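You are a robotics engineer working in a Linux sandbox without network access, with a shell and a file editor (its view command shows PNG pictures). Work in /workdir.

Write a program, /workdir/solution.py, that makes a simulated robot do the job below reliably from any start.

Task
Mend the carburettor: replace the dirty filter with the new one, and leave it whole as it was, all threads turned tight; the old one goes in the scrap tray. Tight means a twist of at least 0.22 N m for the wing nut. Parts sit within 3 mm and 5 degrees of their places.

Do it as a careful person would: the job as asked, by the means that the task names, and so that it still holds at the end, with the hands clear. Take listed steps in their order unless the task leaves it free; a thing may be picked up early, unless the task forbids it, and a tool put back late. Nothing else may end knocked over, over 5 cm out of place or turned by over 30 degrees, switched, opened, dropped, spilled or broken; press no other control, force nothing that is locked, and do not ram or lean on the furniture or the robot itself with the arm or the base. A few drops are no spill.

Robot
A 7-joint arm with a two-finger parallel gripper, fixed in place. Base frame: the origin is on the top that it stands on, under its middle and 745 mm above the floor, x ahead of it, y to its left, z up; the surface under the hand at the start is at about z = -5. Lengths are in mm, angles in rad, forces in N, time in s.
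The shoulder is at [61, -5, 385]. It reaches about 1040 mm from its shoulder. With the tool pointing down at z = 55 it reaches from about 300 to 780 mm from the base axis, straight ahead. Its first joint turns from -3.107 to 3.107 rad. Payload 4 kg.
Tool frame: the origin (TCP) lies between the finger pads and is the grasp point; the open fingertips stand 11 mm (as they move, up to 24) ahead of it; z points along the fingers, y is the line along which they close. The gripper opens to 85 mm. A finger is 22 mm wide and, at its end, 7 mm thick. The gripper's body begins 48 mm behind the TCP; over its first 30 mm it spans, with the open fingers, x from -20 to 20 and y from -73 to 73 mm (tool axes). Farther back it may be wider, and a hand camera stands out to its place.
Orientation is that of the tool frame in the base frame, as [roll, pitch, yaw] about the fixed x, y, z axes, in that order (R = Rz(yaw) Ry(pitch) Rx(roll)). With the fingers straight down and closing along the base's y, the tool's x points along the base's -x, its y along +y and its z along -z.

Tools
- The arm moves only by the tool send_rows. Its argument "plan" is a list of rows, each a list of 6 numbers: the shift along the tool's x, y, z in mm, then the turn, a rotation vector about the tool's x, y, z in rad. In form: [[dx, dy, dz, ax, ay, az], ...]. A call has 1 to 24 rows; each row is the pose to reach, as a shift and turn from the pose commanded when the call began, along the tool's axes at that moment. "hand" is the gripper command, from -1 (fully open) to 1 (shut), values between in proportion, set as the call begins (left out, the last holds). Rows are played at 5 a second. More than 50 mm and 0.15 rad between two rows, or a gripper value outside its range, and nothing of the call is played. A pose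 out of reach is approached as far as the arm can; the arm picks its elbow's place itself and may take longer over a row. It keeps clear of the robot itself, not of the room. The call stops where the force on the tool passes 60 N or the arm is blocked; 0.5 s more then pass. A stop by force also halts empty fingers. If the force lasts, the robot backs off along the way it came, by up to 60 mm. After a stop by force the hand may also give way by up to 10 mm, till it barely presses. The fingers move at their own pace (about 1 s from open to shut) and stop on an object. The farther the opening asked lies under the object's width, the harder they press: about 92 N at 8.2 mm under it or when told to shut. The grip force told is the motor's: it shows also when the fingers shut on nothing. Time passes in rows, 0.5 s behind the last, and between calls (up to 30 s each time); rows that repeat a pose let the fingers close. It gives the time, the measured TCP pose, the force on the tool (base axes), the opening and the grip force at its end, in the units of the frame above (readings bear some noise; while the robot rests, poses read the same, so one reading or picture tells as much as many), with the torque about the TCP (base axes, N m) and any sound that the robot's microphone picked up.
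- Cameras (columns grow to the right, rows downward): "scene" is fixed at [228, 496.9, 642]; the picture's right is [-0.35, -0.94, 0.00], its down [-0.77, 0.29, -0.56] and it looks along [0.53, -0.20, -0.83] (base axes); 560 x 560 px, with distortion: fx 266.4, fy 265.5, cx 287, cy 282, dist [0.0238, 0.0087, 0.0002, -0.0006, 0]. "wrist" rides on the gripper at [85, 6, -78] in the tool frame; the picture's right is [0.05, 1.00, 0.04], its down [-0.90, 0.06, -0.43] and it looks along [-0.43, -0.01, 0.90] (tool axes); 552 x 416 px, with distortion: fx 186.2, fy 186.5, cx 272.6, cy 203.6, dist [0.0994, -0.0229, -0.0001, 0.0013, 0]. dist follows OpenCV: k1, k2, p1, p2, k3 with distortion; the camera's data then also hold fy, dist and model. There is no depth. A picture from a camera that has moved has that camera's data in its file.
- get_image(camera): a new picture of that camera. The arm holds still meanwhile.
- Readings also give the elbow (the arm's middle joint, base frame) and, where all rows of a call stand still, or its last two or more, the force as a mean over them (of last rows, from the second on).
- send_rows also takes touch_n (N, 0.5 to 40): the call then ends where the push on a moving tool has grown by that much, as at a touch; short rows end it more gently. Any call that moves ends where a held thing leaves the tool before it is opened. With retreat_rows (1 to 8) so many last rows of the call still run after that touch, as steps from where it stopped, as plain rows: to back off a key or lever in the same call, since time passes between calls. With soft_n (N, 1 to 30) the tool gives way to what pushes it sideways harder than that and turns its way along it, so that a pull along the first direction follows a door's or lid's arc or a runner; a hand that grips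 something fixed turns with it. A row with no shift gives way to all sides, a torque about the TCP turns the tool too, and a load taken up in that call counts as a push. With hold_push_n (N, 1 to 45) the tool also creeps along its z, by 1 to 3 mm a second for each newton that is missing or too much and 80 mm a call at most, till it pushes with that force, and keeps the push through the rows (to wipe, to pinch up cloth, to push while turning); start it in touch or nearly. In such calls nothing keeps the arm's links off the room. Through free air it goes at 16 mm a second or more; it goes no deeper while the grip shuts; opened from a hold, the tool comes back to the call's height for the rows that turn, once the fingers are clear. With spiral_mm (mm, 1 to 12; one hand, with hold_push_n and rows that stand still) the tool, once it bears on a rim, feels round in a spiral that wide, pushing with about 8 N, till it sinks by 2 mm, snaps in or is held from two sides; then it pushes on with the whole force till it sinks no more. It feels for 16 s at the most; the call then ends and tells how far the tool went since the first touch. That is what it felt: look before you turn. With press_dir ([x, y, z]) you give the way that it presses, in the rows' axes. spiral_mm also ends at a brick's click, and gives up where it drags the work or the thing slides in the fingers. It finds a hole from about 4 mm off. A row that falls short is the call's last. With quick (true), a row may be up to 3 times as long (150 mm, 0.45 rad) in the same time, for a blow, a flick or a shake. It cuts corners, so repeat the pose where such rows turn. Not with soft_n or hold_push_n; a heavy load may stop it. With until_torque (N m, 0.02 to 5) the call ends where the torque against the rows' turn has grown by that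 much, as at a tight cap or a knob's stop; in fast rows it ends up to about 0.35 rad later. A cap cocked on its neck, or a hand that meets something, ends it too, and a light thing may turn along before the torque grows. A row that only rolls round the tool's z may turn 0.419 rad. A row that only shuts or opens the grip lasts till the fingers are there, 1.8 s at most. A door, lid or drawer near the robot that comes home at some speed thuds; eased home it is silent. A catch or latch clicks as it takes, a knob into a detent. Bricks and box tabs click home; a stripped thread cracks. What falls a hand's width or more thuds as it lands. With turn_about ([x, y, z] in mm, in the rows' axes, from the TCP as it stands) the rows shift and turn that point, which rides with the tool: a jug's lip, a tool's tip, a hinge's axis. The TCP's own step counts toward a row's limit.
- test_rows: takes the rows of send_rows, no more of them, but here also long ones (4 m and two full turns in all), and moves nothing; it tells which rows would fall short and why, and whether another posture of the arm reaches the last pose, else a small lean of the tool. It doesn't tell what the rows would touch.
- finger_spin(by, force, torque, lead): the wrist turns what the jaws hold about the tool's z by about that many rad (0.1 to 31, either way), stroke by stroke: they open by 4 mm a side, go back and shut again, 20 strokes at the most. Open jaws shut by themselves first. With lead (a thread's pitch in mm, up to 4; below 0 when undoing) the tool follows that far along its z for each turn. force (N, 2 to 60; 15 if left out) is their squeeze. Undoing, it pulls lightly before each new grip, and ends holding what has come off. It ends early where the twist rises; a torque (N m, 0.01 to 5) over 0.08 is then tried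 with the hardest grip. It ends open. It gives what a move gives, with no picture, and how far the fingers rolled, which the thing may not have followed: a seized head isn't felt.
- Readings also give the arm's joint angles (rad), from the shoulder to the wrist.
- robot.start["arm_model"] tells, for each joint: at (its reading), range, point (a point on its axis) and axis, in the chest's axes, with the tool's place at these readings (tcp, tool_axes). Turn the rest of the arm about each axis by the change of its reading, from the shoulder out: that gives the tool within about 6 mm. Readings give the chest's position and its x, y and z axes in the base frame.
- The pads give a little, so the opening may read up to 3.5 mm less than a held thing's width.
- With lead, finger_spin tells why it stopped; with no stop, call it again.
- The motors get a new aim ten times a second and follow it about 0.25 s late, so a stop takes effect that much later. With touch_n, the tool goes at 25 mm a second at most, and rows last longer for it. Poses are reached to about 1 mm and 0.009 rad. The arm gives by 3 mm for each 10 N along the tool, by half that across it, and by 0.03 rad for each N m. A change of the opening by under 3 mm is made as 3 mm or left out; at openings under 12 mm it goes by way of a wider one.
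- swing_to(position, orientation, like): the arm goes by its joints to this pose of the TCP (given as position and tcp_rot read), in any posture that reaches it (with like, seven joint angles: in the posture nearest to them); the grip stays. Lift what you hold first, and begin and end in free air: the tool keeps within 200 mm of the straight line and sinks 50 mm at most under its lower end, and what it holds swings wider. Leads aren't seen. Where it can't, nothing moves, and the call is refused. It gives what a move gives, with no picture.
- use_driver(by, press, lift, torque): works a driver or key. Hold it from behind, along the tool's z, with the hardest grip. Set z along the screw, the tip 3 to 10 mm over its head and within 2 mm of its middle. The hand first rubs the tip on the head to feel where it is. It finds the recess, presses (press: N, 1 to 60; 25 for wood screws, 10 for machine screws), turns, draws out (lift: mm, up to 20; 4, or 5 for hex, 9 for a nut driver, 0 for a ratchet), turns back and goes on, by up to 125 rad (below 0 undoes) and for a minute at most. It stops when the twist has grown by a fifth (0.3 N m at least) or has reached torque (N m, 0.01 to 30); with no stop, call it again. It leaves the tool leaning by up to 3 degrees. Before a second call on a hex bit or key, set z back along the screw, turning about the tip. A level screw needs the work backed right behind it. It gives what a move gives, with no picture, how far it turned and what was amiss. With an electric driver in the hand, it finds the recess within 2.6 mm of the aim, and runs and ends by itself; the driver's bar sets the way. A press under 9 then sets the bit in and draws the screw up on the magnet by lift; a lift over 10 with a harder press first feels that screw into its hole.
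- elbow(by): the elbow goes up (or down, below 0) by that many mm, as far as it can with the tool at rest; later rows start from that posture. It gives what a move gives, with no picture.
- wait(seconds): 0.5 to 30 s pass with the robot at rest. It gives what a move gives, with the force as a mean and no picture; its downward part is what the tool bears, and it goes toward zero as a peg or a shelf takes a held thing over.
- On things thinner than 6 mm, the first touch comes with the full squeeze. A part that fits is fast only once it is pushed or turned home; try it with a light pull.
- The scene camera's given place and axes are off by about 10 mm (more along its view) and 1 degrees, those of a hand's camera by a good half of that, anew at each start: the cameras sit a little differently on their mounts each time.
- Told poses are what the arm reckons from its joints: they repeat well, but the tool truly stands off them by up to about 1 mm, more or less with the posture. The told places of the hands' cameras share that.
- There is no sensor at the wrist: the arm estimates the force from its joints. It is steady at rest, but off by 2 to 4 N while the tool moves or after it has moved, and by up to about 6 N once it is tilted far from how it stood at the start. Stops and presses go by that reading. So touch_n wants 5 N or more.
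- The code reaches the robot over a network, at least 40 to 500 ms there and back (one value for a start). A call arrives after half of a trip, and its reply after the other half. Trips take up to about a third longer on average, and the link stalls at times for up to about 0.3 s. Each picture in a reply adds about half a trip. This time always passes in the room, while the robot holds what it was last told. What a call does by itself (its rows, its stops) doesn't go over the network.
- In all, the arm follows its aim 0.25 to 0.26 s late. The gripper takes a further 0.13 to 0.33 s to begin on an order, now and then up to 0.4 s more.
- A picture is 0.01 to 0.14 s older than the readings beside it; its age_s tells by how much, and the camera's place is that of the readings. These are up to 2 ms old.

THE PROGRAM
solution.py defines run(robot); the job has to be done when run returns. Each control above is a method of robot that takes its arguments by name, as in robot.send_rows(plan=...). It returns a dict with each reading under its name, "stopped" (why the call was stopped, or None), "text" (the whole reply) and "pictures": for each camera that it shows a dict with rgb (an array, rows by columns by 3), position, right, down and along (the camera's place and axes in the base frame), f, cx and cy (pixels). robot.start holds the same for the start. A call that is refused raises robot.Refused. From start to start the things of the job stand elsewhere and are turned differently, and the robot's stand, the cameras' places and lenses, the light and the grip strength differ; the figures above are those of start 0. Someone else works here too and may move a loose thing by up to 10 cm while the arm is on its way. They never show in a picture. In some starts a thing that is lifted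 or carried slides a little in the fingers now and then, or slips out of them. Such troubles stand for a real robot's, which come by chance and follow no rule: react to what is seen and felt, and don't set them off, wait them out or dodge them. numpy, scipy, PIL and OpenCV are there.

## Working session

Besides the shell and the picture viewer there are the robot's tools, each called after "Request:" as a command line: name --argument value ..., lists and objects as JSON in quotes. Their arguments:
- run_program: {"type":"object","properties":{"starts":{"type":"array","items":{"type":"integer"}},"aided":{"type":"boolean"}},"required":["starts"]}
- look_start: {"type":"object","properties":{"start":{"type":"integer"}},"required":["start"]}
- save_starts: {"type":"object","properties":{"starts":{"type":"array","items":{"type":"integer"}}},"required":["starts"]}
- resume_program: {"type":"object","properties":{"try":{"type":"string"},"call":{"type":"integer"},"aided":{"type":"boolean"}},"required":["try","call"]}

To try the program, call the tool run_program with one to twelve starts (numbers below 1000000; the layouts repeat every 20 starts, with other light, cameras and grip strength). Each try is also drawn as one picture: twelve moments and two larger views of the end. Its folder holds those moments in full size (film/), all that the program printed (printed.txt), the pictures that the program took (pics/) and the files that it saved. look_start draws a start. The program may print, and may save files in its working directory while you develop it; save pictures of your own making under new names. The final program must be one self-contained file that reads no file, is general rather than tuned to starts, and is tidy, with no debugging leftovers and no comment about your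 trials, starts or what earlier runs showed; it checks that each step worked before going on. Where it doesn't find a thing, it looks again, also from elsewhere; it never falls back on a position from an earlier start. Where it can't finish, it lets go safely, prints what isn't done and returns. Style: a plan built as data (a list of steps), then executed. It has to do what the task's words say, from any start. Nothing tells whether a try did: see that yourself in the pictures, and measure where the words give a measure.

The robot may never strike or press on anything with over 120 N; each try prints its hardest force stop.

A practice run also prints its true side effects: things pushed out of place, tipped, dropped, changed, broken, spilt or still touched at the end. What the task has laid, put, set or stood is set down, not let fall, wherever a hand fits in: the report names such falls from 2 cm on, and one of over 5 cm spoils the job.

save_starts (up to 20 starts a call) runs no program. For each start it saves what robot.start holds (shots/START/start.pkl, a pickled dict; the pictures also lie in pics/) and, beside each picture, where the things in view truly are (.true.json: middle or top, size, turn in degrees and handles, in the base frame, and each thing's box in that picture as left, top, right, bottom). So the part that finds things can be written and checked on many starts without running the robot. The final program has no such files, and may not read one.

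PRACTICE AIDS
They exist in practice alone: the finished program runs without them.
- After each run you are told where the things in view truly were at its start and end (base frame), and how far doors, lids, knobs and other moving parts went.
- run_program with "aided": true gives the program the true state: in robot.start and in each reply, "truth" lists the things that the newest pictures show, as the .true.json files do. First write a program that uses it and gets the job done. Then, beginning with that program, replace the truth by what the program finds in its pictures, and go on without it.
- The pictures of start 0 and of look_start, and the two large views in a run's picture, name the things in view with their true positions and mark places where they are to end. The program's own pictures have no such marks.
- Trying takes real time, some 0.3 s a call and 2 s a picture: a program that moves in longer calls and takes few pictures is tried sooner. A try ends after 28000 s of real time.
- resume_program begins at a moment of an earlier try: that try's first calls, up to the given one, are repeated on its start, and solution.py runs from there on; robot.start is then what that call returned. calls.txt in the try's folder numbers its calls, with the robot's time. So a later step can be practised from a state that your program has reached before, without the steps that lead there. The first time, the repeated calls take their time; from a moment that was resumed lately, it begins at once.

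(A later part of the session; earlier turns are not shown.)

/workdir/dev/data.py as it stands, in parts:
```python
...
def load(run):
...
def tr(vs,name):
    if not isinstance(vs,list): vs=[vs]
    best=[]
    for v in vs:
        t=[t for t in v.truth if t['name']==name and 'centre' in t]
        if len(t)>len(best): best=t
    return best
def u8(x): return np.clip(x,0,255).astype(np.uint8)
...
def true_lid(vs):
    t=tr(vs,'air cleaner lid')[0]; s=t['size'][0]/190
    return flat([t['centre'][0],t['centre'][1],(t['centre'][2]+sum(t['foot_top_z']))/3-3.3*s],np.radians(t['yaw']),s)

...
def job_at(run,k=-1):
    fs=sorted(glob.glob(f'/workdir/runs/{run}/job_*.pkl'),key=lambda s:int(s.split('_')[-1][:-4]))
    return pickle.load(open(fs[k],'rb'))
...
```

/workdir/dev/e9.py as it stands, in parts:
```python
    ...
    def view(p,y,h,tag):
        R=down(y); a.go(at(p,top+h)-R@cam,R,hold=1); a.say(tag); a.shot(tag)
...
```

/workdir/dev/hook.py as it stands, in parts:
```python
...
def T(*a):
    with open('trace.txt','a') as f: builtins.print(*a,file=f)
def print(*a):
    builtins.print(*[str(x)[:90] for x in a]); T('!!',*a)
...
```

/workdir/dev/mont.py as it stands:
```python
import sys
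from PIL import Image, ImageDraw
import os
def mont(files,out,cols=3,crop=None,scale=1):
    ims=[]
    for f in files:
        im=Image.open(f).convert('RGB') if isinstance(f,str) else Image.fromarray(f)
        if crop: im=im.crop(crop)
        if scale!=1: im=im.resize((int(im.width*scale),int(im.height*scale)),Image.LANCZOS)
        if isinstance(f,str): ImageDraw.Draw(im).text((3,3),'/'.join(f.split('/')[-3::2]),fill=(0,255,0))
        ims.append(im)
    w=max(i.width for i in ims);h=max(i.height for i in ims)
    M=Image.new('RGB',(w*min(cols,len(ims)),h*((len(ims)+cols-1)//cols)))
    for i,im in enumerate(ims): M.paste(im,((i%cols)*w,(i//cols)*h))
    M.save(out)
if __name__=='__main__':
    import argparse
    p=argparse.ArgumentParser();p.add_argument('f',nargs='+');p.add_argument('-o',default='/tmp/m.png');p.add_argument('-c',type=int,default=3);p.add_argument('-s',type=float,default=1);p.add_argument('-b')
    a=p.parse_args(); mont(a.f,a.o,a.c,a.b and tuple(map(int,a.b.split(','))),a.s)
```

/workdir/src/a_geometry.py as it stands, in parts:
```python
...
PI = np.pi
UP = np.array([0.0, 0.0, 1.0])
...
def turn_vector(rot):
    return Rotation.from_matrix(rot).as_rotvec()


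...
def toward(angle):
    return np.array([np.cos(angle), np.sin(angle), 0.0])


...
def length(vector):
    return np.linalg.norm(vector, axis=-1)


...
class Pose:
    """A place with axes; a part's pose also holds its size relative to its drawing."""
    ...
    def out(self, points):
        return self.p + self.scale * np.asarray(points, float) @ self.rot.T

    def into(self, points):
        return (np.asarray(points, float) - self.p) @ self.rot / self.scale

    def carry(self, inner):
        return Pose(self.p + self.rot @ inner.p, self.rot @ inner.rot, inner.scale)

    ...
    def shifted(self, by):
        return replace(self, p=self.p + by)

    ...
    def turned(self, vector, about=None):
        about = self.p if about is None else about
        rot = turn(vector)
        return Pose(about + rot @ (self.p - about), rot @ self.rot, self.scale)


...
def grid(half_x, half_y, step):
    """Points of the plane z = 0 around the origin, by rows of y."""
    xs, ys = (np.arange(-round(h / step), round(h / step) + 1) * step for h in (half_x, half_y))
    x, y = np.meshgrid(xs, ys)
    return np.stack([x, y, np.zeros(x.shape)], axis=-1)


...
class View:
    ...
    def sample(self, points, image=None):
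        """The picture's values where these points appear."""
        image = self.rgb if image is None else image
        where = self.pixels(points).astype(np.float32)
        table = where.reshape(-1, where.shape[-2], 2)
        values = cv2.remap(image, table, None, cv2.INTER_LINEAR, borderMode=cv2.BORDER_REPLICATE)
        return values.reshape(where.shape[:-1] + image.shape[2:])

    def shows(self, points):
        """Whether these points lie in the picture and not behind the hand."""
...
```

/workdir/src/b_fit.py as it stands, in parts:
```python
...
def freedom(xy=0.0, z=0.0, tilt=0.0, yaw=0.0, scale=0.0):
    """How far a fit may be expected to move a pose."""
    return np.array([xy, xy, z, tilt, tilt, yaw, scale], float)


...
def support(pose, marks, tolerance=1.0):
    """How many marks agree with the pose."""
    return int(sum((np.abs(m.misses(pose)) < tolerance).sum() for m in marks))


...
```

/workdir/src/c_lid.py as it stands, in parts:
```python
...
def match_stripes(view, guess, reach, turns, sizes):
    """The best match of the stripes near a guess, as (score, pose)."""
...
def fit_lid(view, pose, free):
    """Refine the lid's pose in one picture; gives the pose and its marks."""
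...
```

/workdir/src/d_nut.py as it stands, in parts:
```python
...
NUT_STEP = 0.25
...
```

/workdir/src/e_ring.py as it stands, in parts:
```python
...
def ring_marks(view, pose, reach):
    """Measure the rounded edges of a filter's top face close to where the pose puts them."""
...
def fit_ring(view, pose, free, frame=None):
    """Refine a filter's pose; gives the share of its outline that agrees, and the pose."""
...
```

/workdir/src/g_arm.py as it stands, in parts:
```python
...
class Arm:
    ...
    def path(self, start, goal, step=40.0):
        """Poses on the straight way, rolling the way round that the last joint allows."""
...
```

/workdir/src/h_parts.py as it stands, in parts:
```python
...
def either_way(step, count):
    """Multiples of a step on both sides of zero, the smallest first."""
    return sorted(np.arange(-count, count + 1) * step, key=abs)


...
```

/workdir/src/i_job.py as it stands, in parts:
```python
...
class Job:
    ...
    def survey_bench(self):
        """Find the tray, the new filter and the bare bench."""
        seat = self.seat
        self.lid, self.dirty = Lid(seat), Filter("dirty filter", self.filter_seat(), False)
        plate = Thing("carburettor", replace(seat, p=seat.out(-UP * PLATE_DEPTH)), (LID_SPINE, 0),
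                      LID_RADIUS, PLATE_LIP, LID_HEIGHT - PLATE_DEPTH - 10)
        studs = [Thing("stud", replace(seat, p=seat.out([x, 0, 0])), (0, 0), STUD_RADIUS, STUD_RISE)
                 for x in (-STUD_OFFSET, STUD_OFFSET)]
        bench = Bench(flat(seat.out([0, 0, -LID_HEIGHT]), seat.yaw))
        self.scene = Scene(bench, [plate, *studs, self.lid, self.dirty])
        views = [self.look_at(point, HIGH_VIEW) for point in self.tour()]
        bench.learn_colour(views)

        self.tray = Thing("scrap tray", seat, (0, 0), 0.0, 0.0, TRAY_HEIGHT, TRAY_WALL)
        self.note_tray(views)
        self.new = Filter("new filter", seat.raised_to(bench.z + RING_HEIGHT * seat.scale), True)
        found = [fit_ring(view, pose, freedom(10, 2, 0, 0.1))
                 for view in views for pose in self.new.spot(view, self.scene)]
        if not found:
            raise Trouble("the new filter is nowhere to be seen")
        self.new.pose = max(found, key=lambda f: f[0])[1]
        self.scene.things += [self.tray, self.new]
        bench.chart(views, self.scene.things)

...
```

View /tmp/m.png

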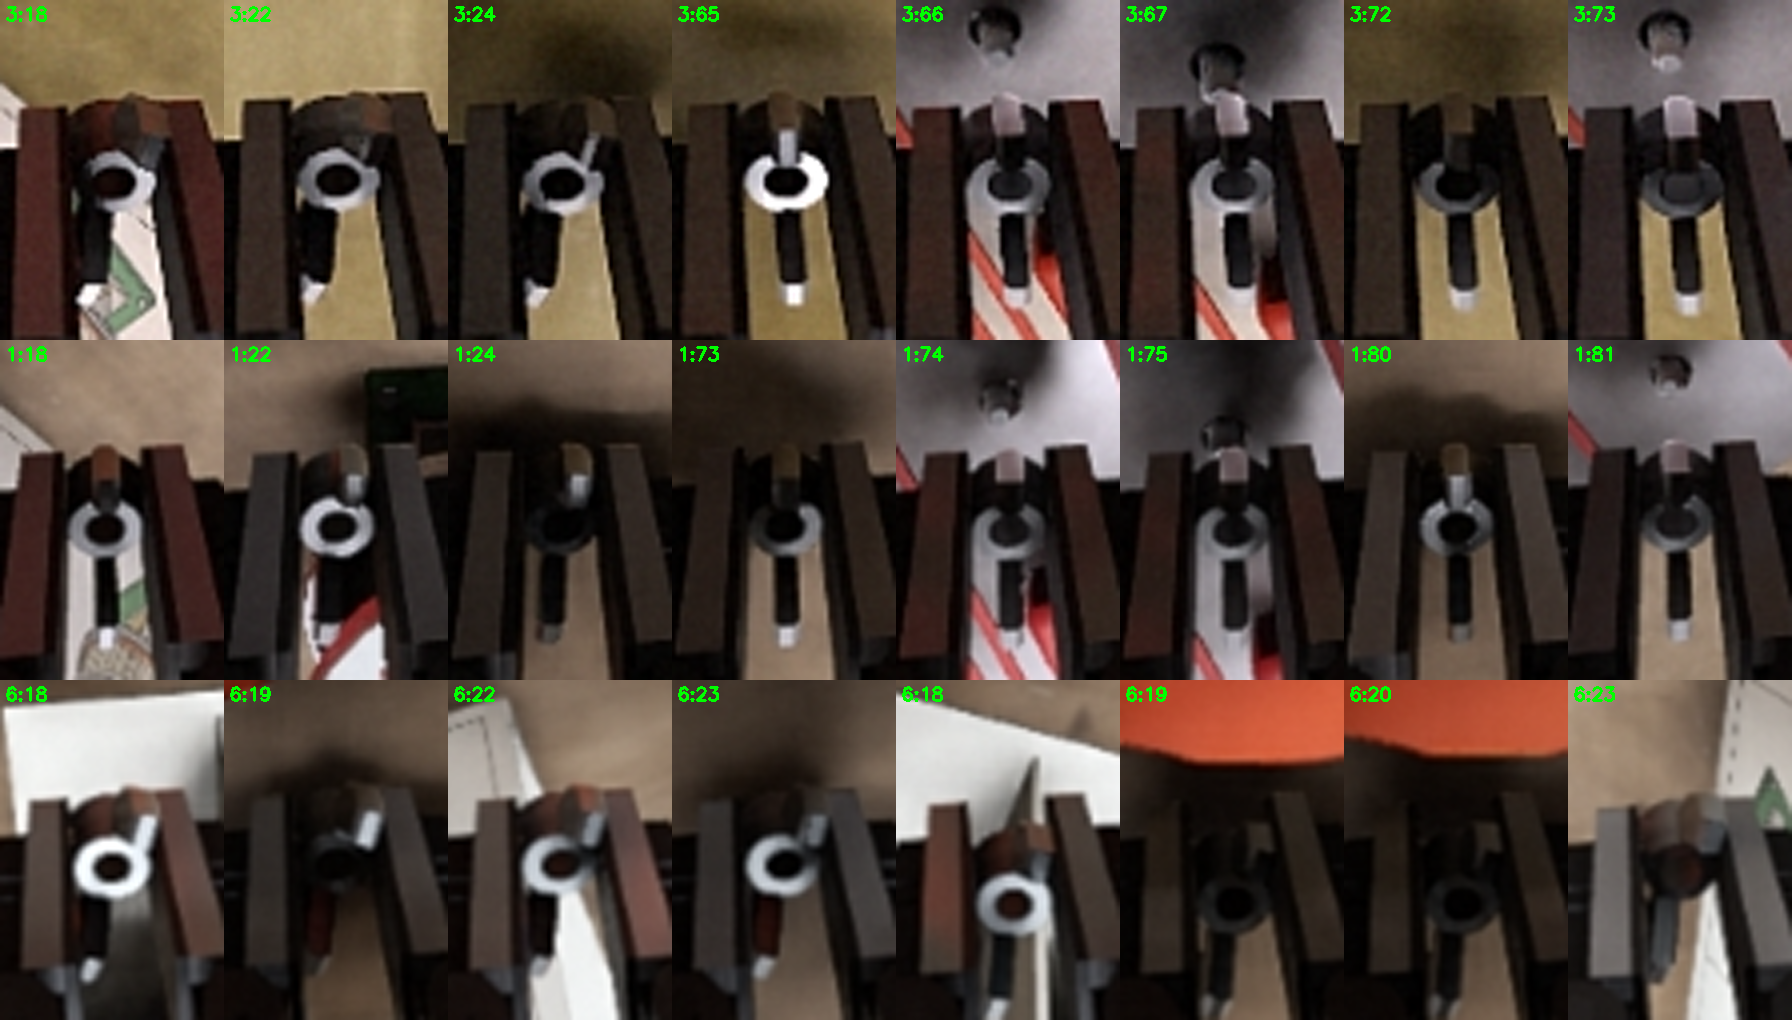

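```bash
cd /workdir && cat > dev/n1.py <<'E'
import sys; sys.path.insert(0,'dev')
from data import *
def slide_of_nut(view, guess):
    slides = np.arange(-9, 9.1, NUT_STEP)
    image = np.log(view.rgb + 10)
    middles = guess.p + np.outer(slides, view.tool.rot[:, 0])
    def steps(radius, angles):
        rays = np.array([toward(side * a) for a in angles for side in (1, -1)]) @ view.tool.rot.T
        inner, outer = (view.sample(middles[:, None] + rays * r * guess.scale, image) for r in (radius - 0.8, radius + 0.8))
        return outer - inner
    bore = steps(3.1, np.linspace(0.9, PI, 8)).mean(axis=-1)
    rim = np.abs(steps(5.6, np.linspace(2.1, 2.6, 4))).mean(axis=-1)
    b=np.sort(np.tanh(bore/0.4),axis=1)[:,:10].mean(axis=1); r=np.sort(np.tanh(rim/0.4),axis=1)[:,:6].mean(axis=1)
    return slides,b,r
rows=[]
for run in sorted(glob.glob('runs/01[234]_*')):
    vs=load(run); j=job_at(run[5:]); s=j.seat.scale
    for i,v in enumerate(vs):
        if 'sense_load' in v.tag and 11<v.opening<15:
            t=tr(v,'wing nut'); 
            if not t: continue
            t=min(t,key=lambda t:length(t['centre']-v.tool.p)); d=v.tool.into(t['centre'])
            g=v.tool.carry(Pose(np.array([0,0,26.3-10*s]),np.diag([1.,-1,-1]),s))
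            sl,b,r=slide_of_nut(v,g); sc=b+r; k=sc.argmax()
            other=sc[np.abs(sl-sl[k])>2].max()
            rows.append((run[5:],i,d[0],d[2],sl[k],b[k],r[k],sc[k]-other))
for r in rows:
    if abs(r[4]-r[2])>1.3 or r[7]<0.35: print('%s %d true %.1f %.1f found %.2f bore %.2f rim %.2f margin %.2f'%r)
A=np.array([r[2:] for r in rows]); print(len(A)); print(np.percentile(A,[2,10,50,90,98],axis=0))
E
python3 dev/n1.py
```

```text
012_start0 19 true 1.3 16.6 found 2.75 bore 0.96 rim 0.42 margin 1.00
012_start0 22 true 0.4 17.1 found 2.00 bore 0.49 rim 0.72 margin 0.49
012_start10 18 true 0.2 15.8 found -0.25 bore -0.09 rim 0.79 margin 0.15
012_start10 23 true -0.1 17.3 found 1.25 bore 0.99 rim 1.00 margin 1.72
012_start6 18 true -3.9 14.6 found -6.00 bore 0.99 rim 0.52 margin 0.82
012_start6 19 true -3.6 14.9 found -5.75 bore 0.98 rim 0.80 margin 1.03
012_start6 20 true -3.7 14.9 found -6.00 bore 0.98 rim 0.82 margin 1.12
012_start6 23 true 0.1 17.2 found 3.25 bore -0.25 rim 0.62 margin 0.09
013_start0 22 true 2.1 16.9 found 3.50 bore 0.78 rim 0.49 margin 0.35
013_start1 23 true 0.5 18.3 found 2.25 bore 0.98 rim 1.00 margin 1.50
013_start2 22 true 2.7 17.7 found 4.00 bore 0.97 rim 0.47 margin 0.39
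013_start2 23 true 2.1 17.7 found 3.75 bore 0.39 rim 0.27 margin 0.14
013_start3 18 true 0.8 19.1 found 2.25 bore 0.82 rim 0.81 margin 1.17
013_start3 19 true 0.5 18.5 found 2.75 bore 0.78 rim 0.76 margin 0.99
013_start3 23 true 0.2 18.0 found 1.75 bore 1.00 rim 1.00 margin 1.41
013_start4 23 true 0.9 18.1 found 2.50 bore 0.50 rim 0.64 margin 0.53
013_start4 24 true 0.4 18.0 found 2.25 bore 1.00 rim 0.95 margin 1.61
013_start4 25 true 0.4 17.8 found 2.25 bore 1.00 rim 0.95 margin 1.48
014_start1 18 true 1.0 16.6 found 0.50 bore 0.43 rim 0.47 margin 0.29
014_start1 80 true -0.6 17.4 found 1.00 bore 0.99 rim 0.58 margin 0.87
014_start1 81 true 0.3 17.4 found 1.75 bore 0.49 rim 0.44 margin 0.38
014_start2 23 true 1.0 17.5 found 2.75 bore 0.45 rim 0.89 margin 0.69
014_start2 24 true 1.3 17.2 found 2.75 bore 0.34 rim 0.81 margin 0.40
014_start2 25 true 1.0 17.2 found 2.75 bore 0.55 rim 0.89 margin 0.71
014_start3 18 true 0.3 18.6 found 1.75 bore 0.69 rim 0.64 margin 0.74
014_start3 67 true -0.1 18.4 found 1.00 bore 0.96 rim 0.19 margin 0.01
014_start3 73 true 1.3 17.0 found -0.25 bore 0.28 rim 0.89 margin 0.50
014_start3 78 true 1.2 17.0 found 0.25 bore -0.27 rim 0.83 margin 0.14
014_start3 79 true 1.7 17.2 found 0.25 bore 0.43 rim 0.80 margin 0.49
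014_start3 80 true 1.1 17.4 found 1.00 bore -0.26 rim 0.88 margin 0.27
014_start3 83 true 1.4 17.1 found -7.00 bore 0.40 rim 0.09 margin 0.02
014_start3 84 true 1.0 16.4 found 0.75 bore 0.28 rim 0.67 margin 0.08
014_start3 92 true -0.7 18.0 found 0.75 bore 0.94 rim 0.89 margin 1.29
014_start3 93 true -0.2 18.1 found 0.00 bore 0.23 rim 0.87 margin 0.31
014_start4 20 true -0.8 17.0 found -0.25 bore -0.01 rim 0.56 margin 0.26
014_start4 23 true -1.3 18.5 found 0.75 bore 0.75 rim 0.63 margin 0.85
014_start4 24 true -1.1 18.5 found 1.00 bore 1.00 rim 0.97 margin 1.61
014_start4 25 true -2.0 18.7 found 0.75 bore 1.00 rim 0.97 margin 1.65
014_start6 19 true 0.4 16.5 found 2.00 bore 0.59 rim 0.41 margin 0.60
109
[[-3.36 15.   -5.96 -0.25  0.2   0.08]
 [-0.68 16.   -0.25  0.28  0.42  0.35]
 [ 0.5  17.19  1.    0.85  0.77  0.87]
 [ 1.58 18.22  2.5   1.    0.97  1.48]
 [ 2.07 18.6   3.46  1.    0.99  1.64]]
```

```bash
cd /workdir && python3 - <<'E'
import sys; sys.path.insert(0,'dev')
from data import *
ims=[]
for r in ('014_start2','014_start1'):
    vs=load('runs/'+r); j=job_at(r); B=j.scene.bench
    F=replace(B.frame,scale=j.seat.scale)
    c=[]
    for i,v in enumerate(vs):
        q=F.into(v.camera.p); sl=length(q[:2])/q[2]
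        if i>8 and v.shows(F.out(grid(70,50,10))).mean()>0.8 and sl>0.55: c.append((i,q,sl))
    seen=[]
    for i,q,sl in sorted(c,key=lambda c:-c[2]):
        if all(length(q-o)>90 for o in seen) and len(seen)<4:
            seen.append(q); im=u8(vs[i].sample(F.out(grid(130,100,0.6)+UP*8))*1.3)[::-1].copy()
            for x in range(-120,121,20):
                for y in range(-100,101,20): cv2.circle(im,(int((x+130)/.6),int((100-y)/.6)),1 if x or y else 3,(255,255,0),-1)
            cv2.putText(im,'%d %s'%(i,q.round()),(5,20),0,0.5,(0,255,0),1); ims.append(im)
mont(ims,'/tmp/m.png',4)
E
```

```text
(no output)
```

View /tmp/m.png

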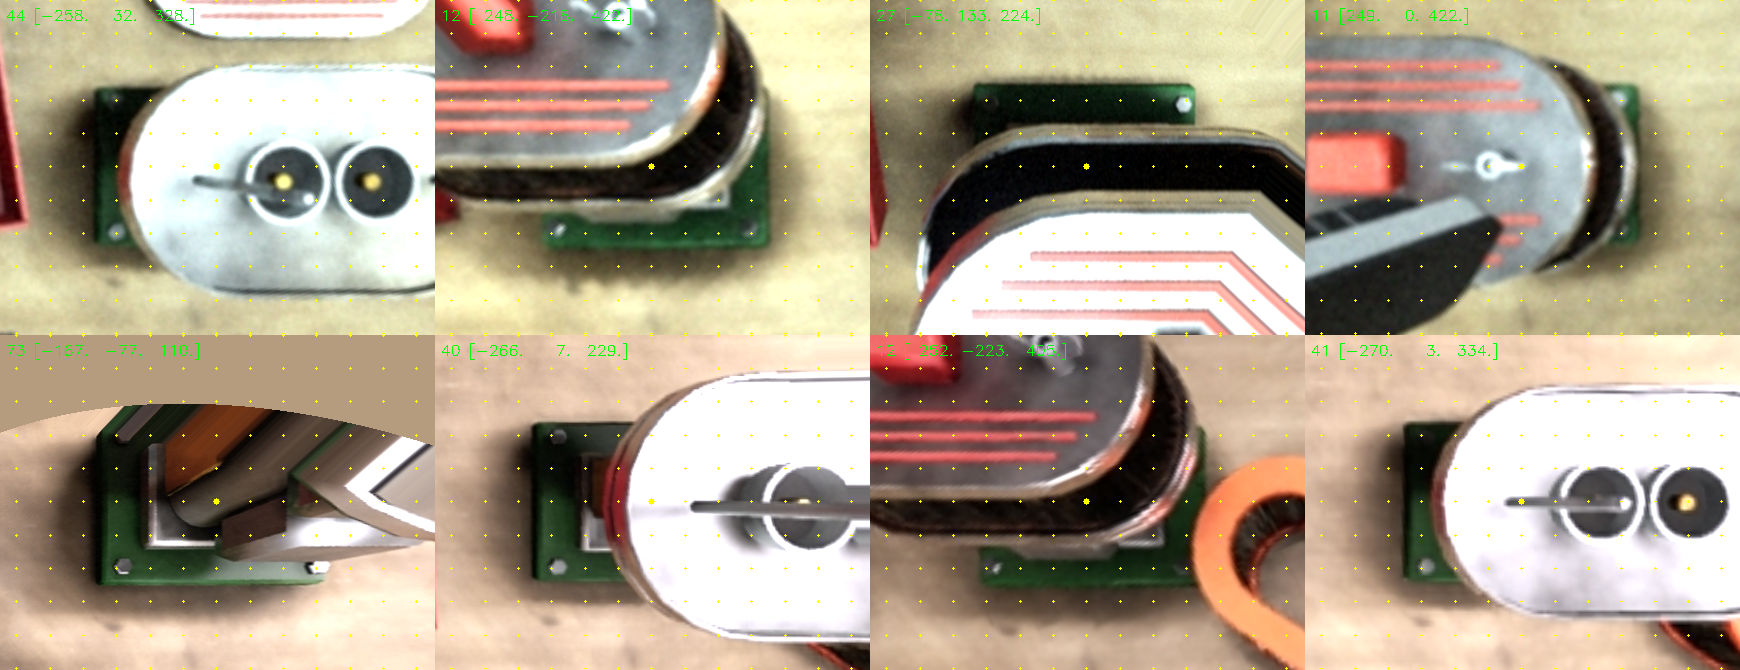

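```bash
cd /workdir && python3 - <<'E'
import sys; sys.path.insert(0,'dev')
from data import *
vs=load('runs/014_start6'); j=job_at('014_start6')
for i in (28,29,62):
    v=vs[i]; g=replace(true_lid(v),scale=j.seat.scale)
    sc,p=match_stripes(v,g,15,np.arange(-3,4)*.02,(.94,.97,1,1.03,1.06)); print(i,sc,p.p-g.p)
    p2,m=fit_lid(v,p,freedom(10,10,.1,.1)); print('  ',support(p2,[m]),len(m.points),p2.p-g.p,np.degrees(p2.tilt))
    p2,m=fit_lid(v,g,freedom(10,10,.1,.1)); print('  ',support(p2,[m]),len(m.points),p2.p-g.p,np.degrees(p2.tilt))
for r,i in (('014_start0',48),('014_start3',46),('014_start1',46),('014_start1',47),('013_start1',47)):
    vs=load('runs/'+r); j=job_at(r); v=vs[i]; s=j.seat.scale; t=tr(v,'new filter')[0]
    side=np.sign(v.tool.into(t['centre'])[1])
    g=v.tool.carry(Pose(np.array([0,side*41.5*s,0]),np.diag([1.,-1,-1]),s)); tool=v.tool
    res=[]
    for pitch, slide, sag in product(either_way(0.15, 5), either_way(9, 2), (0, 8)):
        sh,p=fit_ring(v,g.turned(tool.rot[:, 1] * pitch, tool.out([0, 0, 15])).shifted(tool.rot @ [slide, 0, sag]),np.array([10, 0, 5, 0, 0.1, 0, 0]),tool)
        m,n=ring_marks(v,p,4)
        res.append((round(sh,2),int(n),len(m.points),round(np.degrees(turn_vector(g.rot.T@p.rot)[1])),*tool.into(p.p).round()[::2].tolist()))
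    print(r,i,t['tilt'],res[0],sorted(set(res))[::-1][:5])
E
```

```text
28 0.5941587090492249 [1.89 1.76 0.  ]
   43 43 [ 0.71  0.02 -0.38] 0.2683238078642865
   43 43 [ 0.7   0.01 -0.38] 0.27080783369640476
29 0.4745950400829315 [0.93 0.9  0.  ]
   25 25 [ 0.35  0.55 -1.16] 0.38453188184997433
   25 25 [ 0.34  0.55 -1.14] 0.3670753611543872
62 0.4515819847583771 [0.93 0.9  0.  ]
   26 26 [-0.1   0.68 -0.73] 0.7465708028703564
   26 26 [-0.12  0.66 -0.72] 0.7760311737360349
014_start0 48 0 (np.float64(0.82), 49, 49, 0, 0.0, 3.0) [(np.float64(0.82), 49, 49, 0, 0.0, 3.0), (np.float64(0.82), 44, 42, -44, 2.0, 13.0), (np.float64(0.81), 49, 49, 0, 0.0, 3.0), (np.float64(0.8), 49, 49, 1, -0.0, 3.0), (np.float64(0.8), 49, 49, 0, 0.0, 3.0)]
014_start3 46 1 (np.float64(0.76), 45, 45, -2, -1.0, -0.0) [(np.float64(0.83), 48, 43, -45, 13.0, 2.0), (np.float64(0.83), 45, 38, -45, 16.0, -3.0), (np.float64(0.76), 45, 45, -2, -1.0, -0.0), (np.float64(0.74), 46, 46, -2, -1.0, -0.0), (np.float64(0.74), 45, 45, -2, -1.0, -0.0)]
014_start1 46 29 (np.float64(0.31), 45, 40, -2, -5.0, 7.0) [(np.float64(0.7), 44, 37, -45, -0.0, 15.0), (0.68, 29, 27, -42, -5.0, 5.0), (np.float64(0.59), 41, 34, -45, 21.0, -7.0), (0.55, 32, 30, -39, -9.0, 11.0), (0.55, 30, 30, -29, -12.0, 2.0)]
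014_start1 47 29 (np.float64(0.29), 49, 39, 1, 3.0, 4.0) [(np.float64(0.76), 43, 37, -45, 1.0, 13.0), (np.float64(0.68), 41, 36, -44, 14.0, 1.0), (0.65, 29, 26, -41, -5.0, 5.0), (0.65, 28, 26, -42, 0.0, 1.0), (0.62, 35, 33, -35, -6.0, 9.0)]
013_start1 47 38 (np.float64(0.32), 48, 44, 3, 1.0, 3.0) [(np.float64(0.85), 53, 53, 39, 12.0, 6.0), (np.float64(0.85), 53, 53, 39, 12.0, 5.0), (np.float64(0.83), 53, 53, 39, 12.0, 6.0), (np.float64(0.83), 53, 53, 39, 12.0, 5.0), (np.float64(0.8), 53, 53, 39, 12.0, 5.0)]
```

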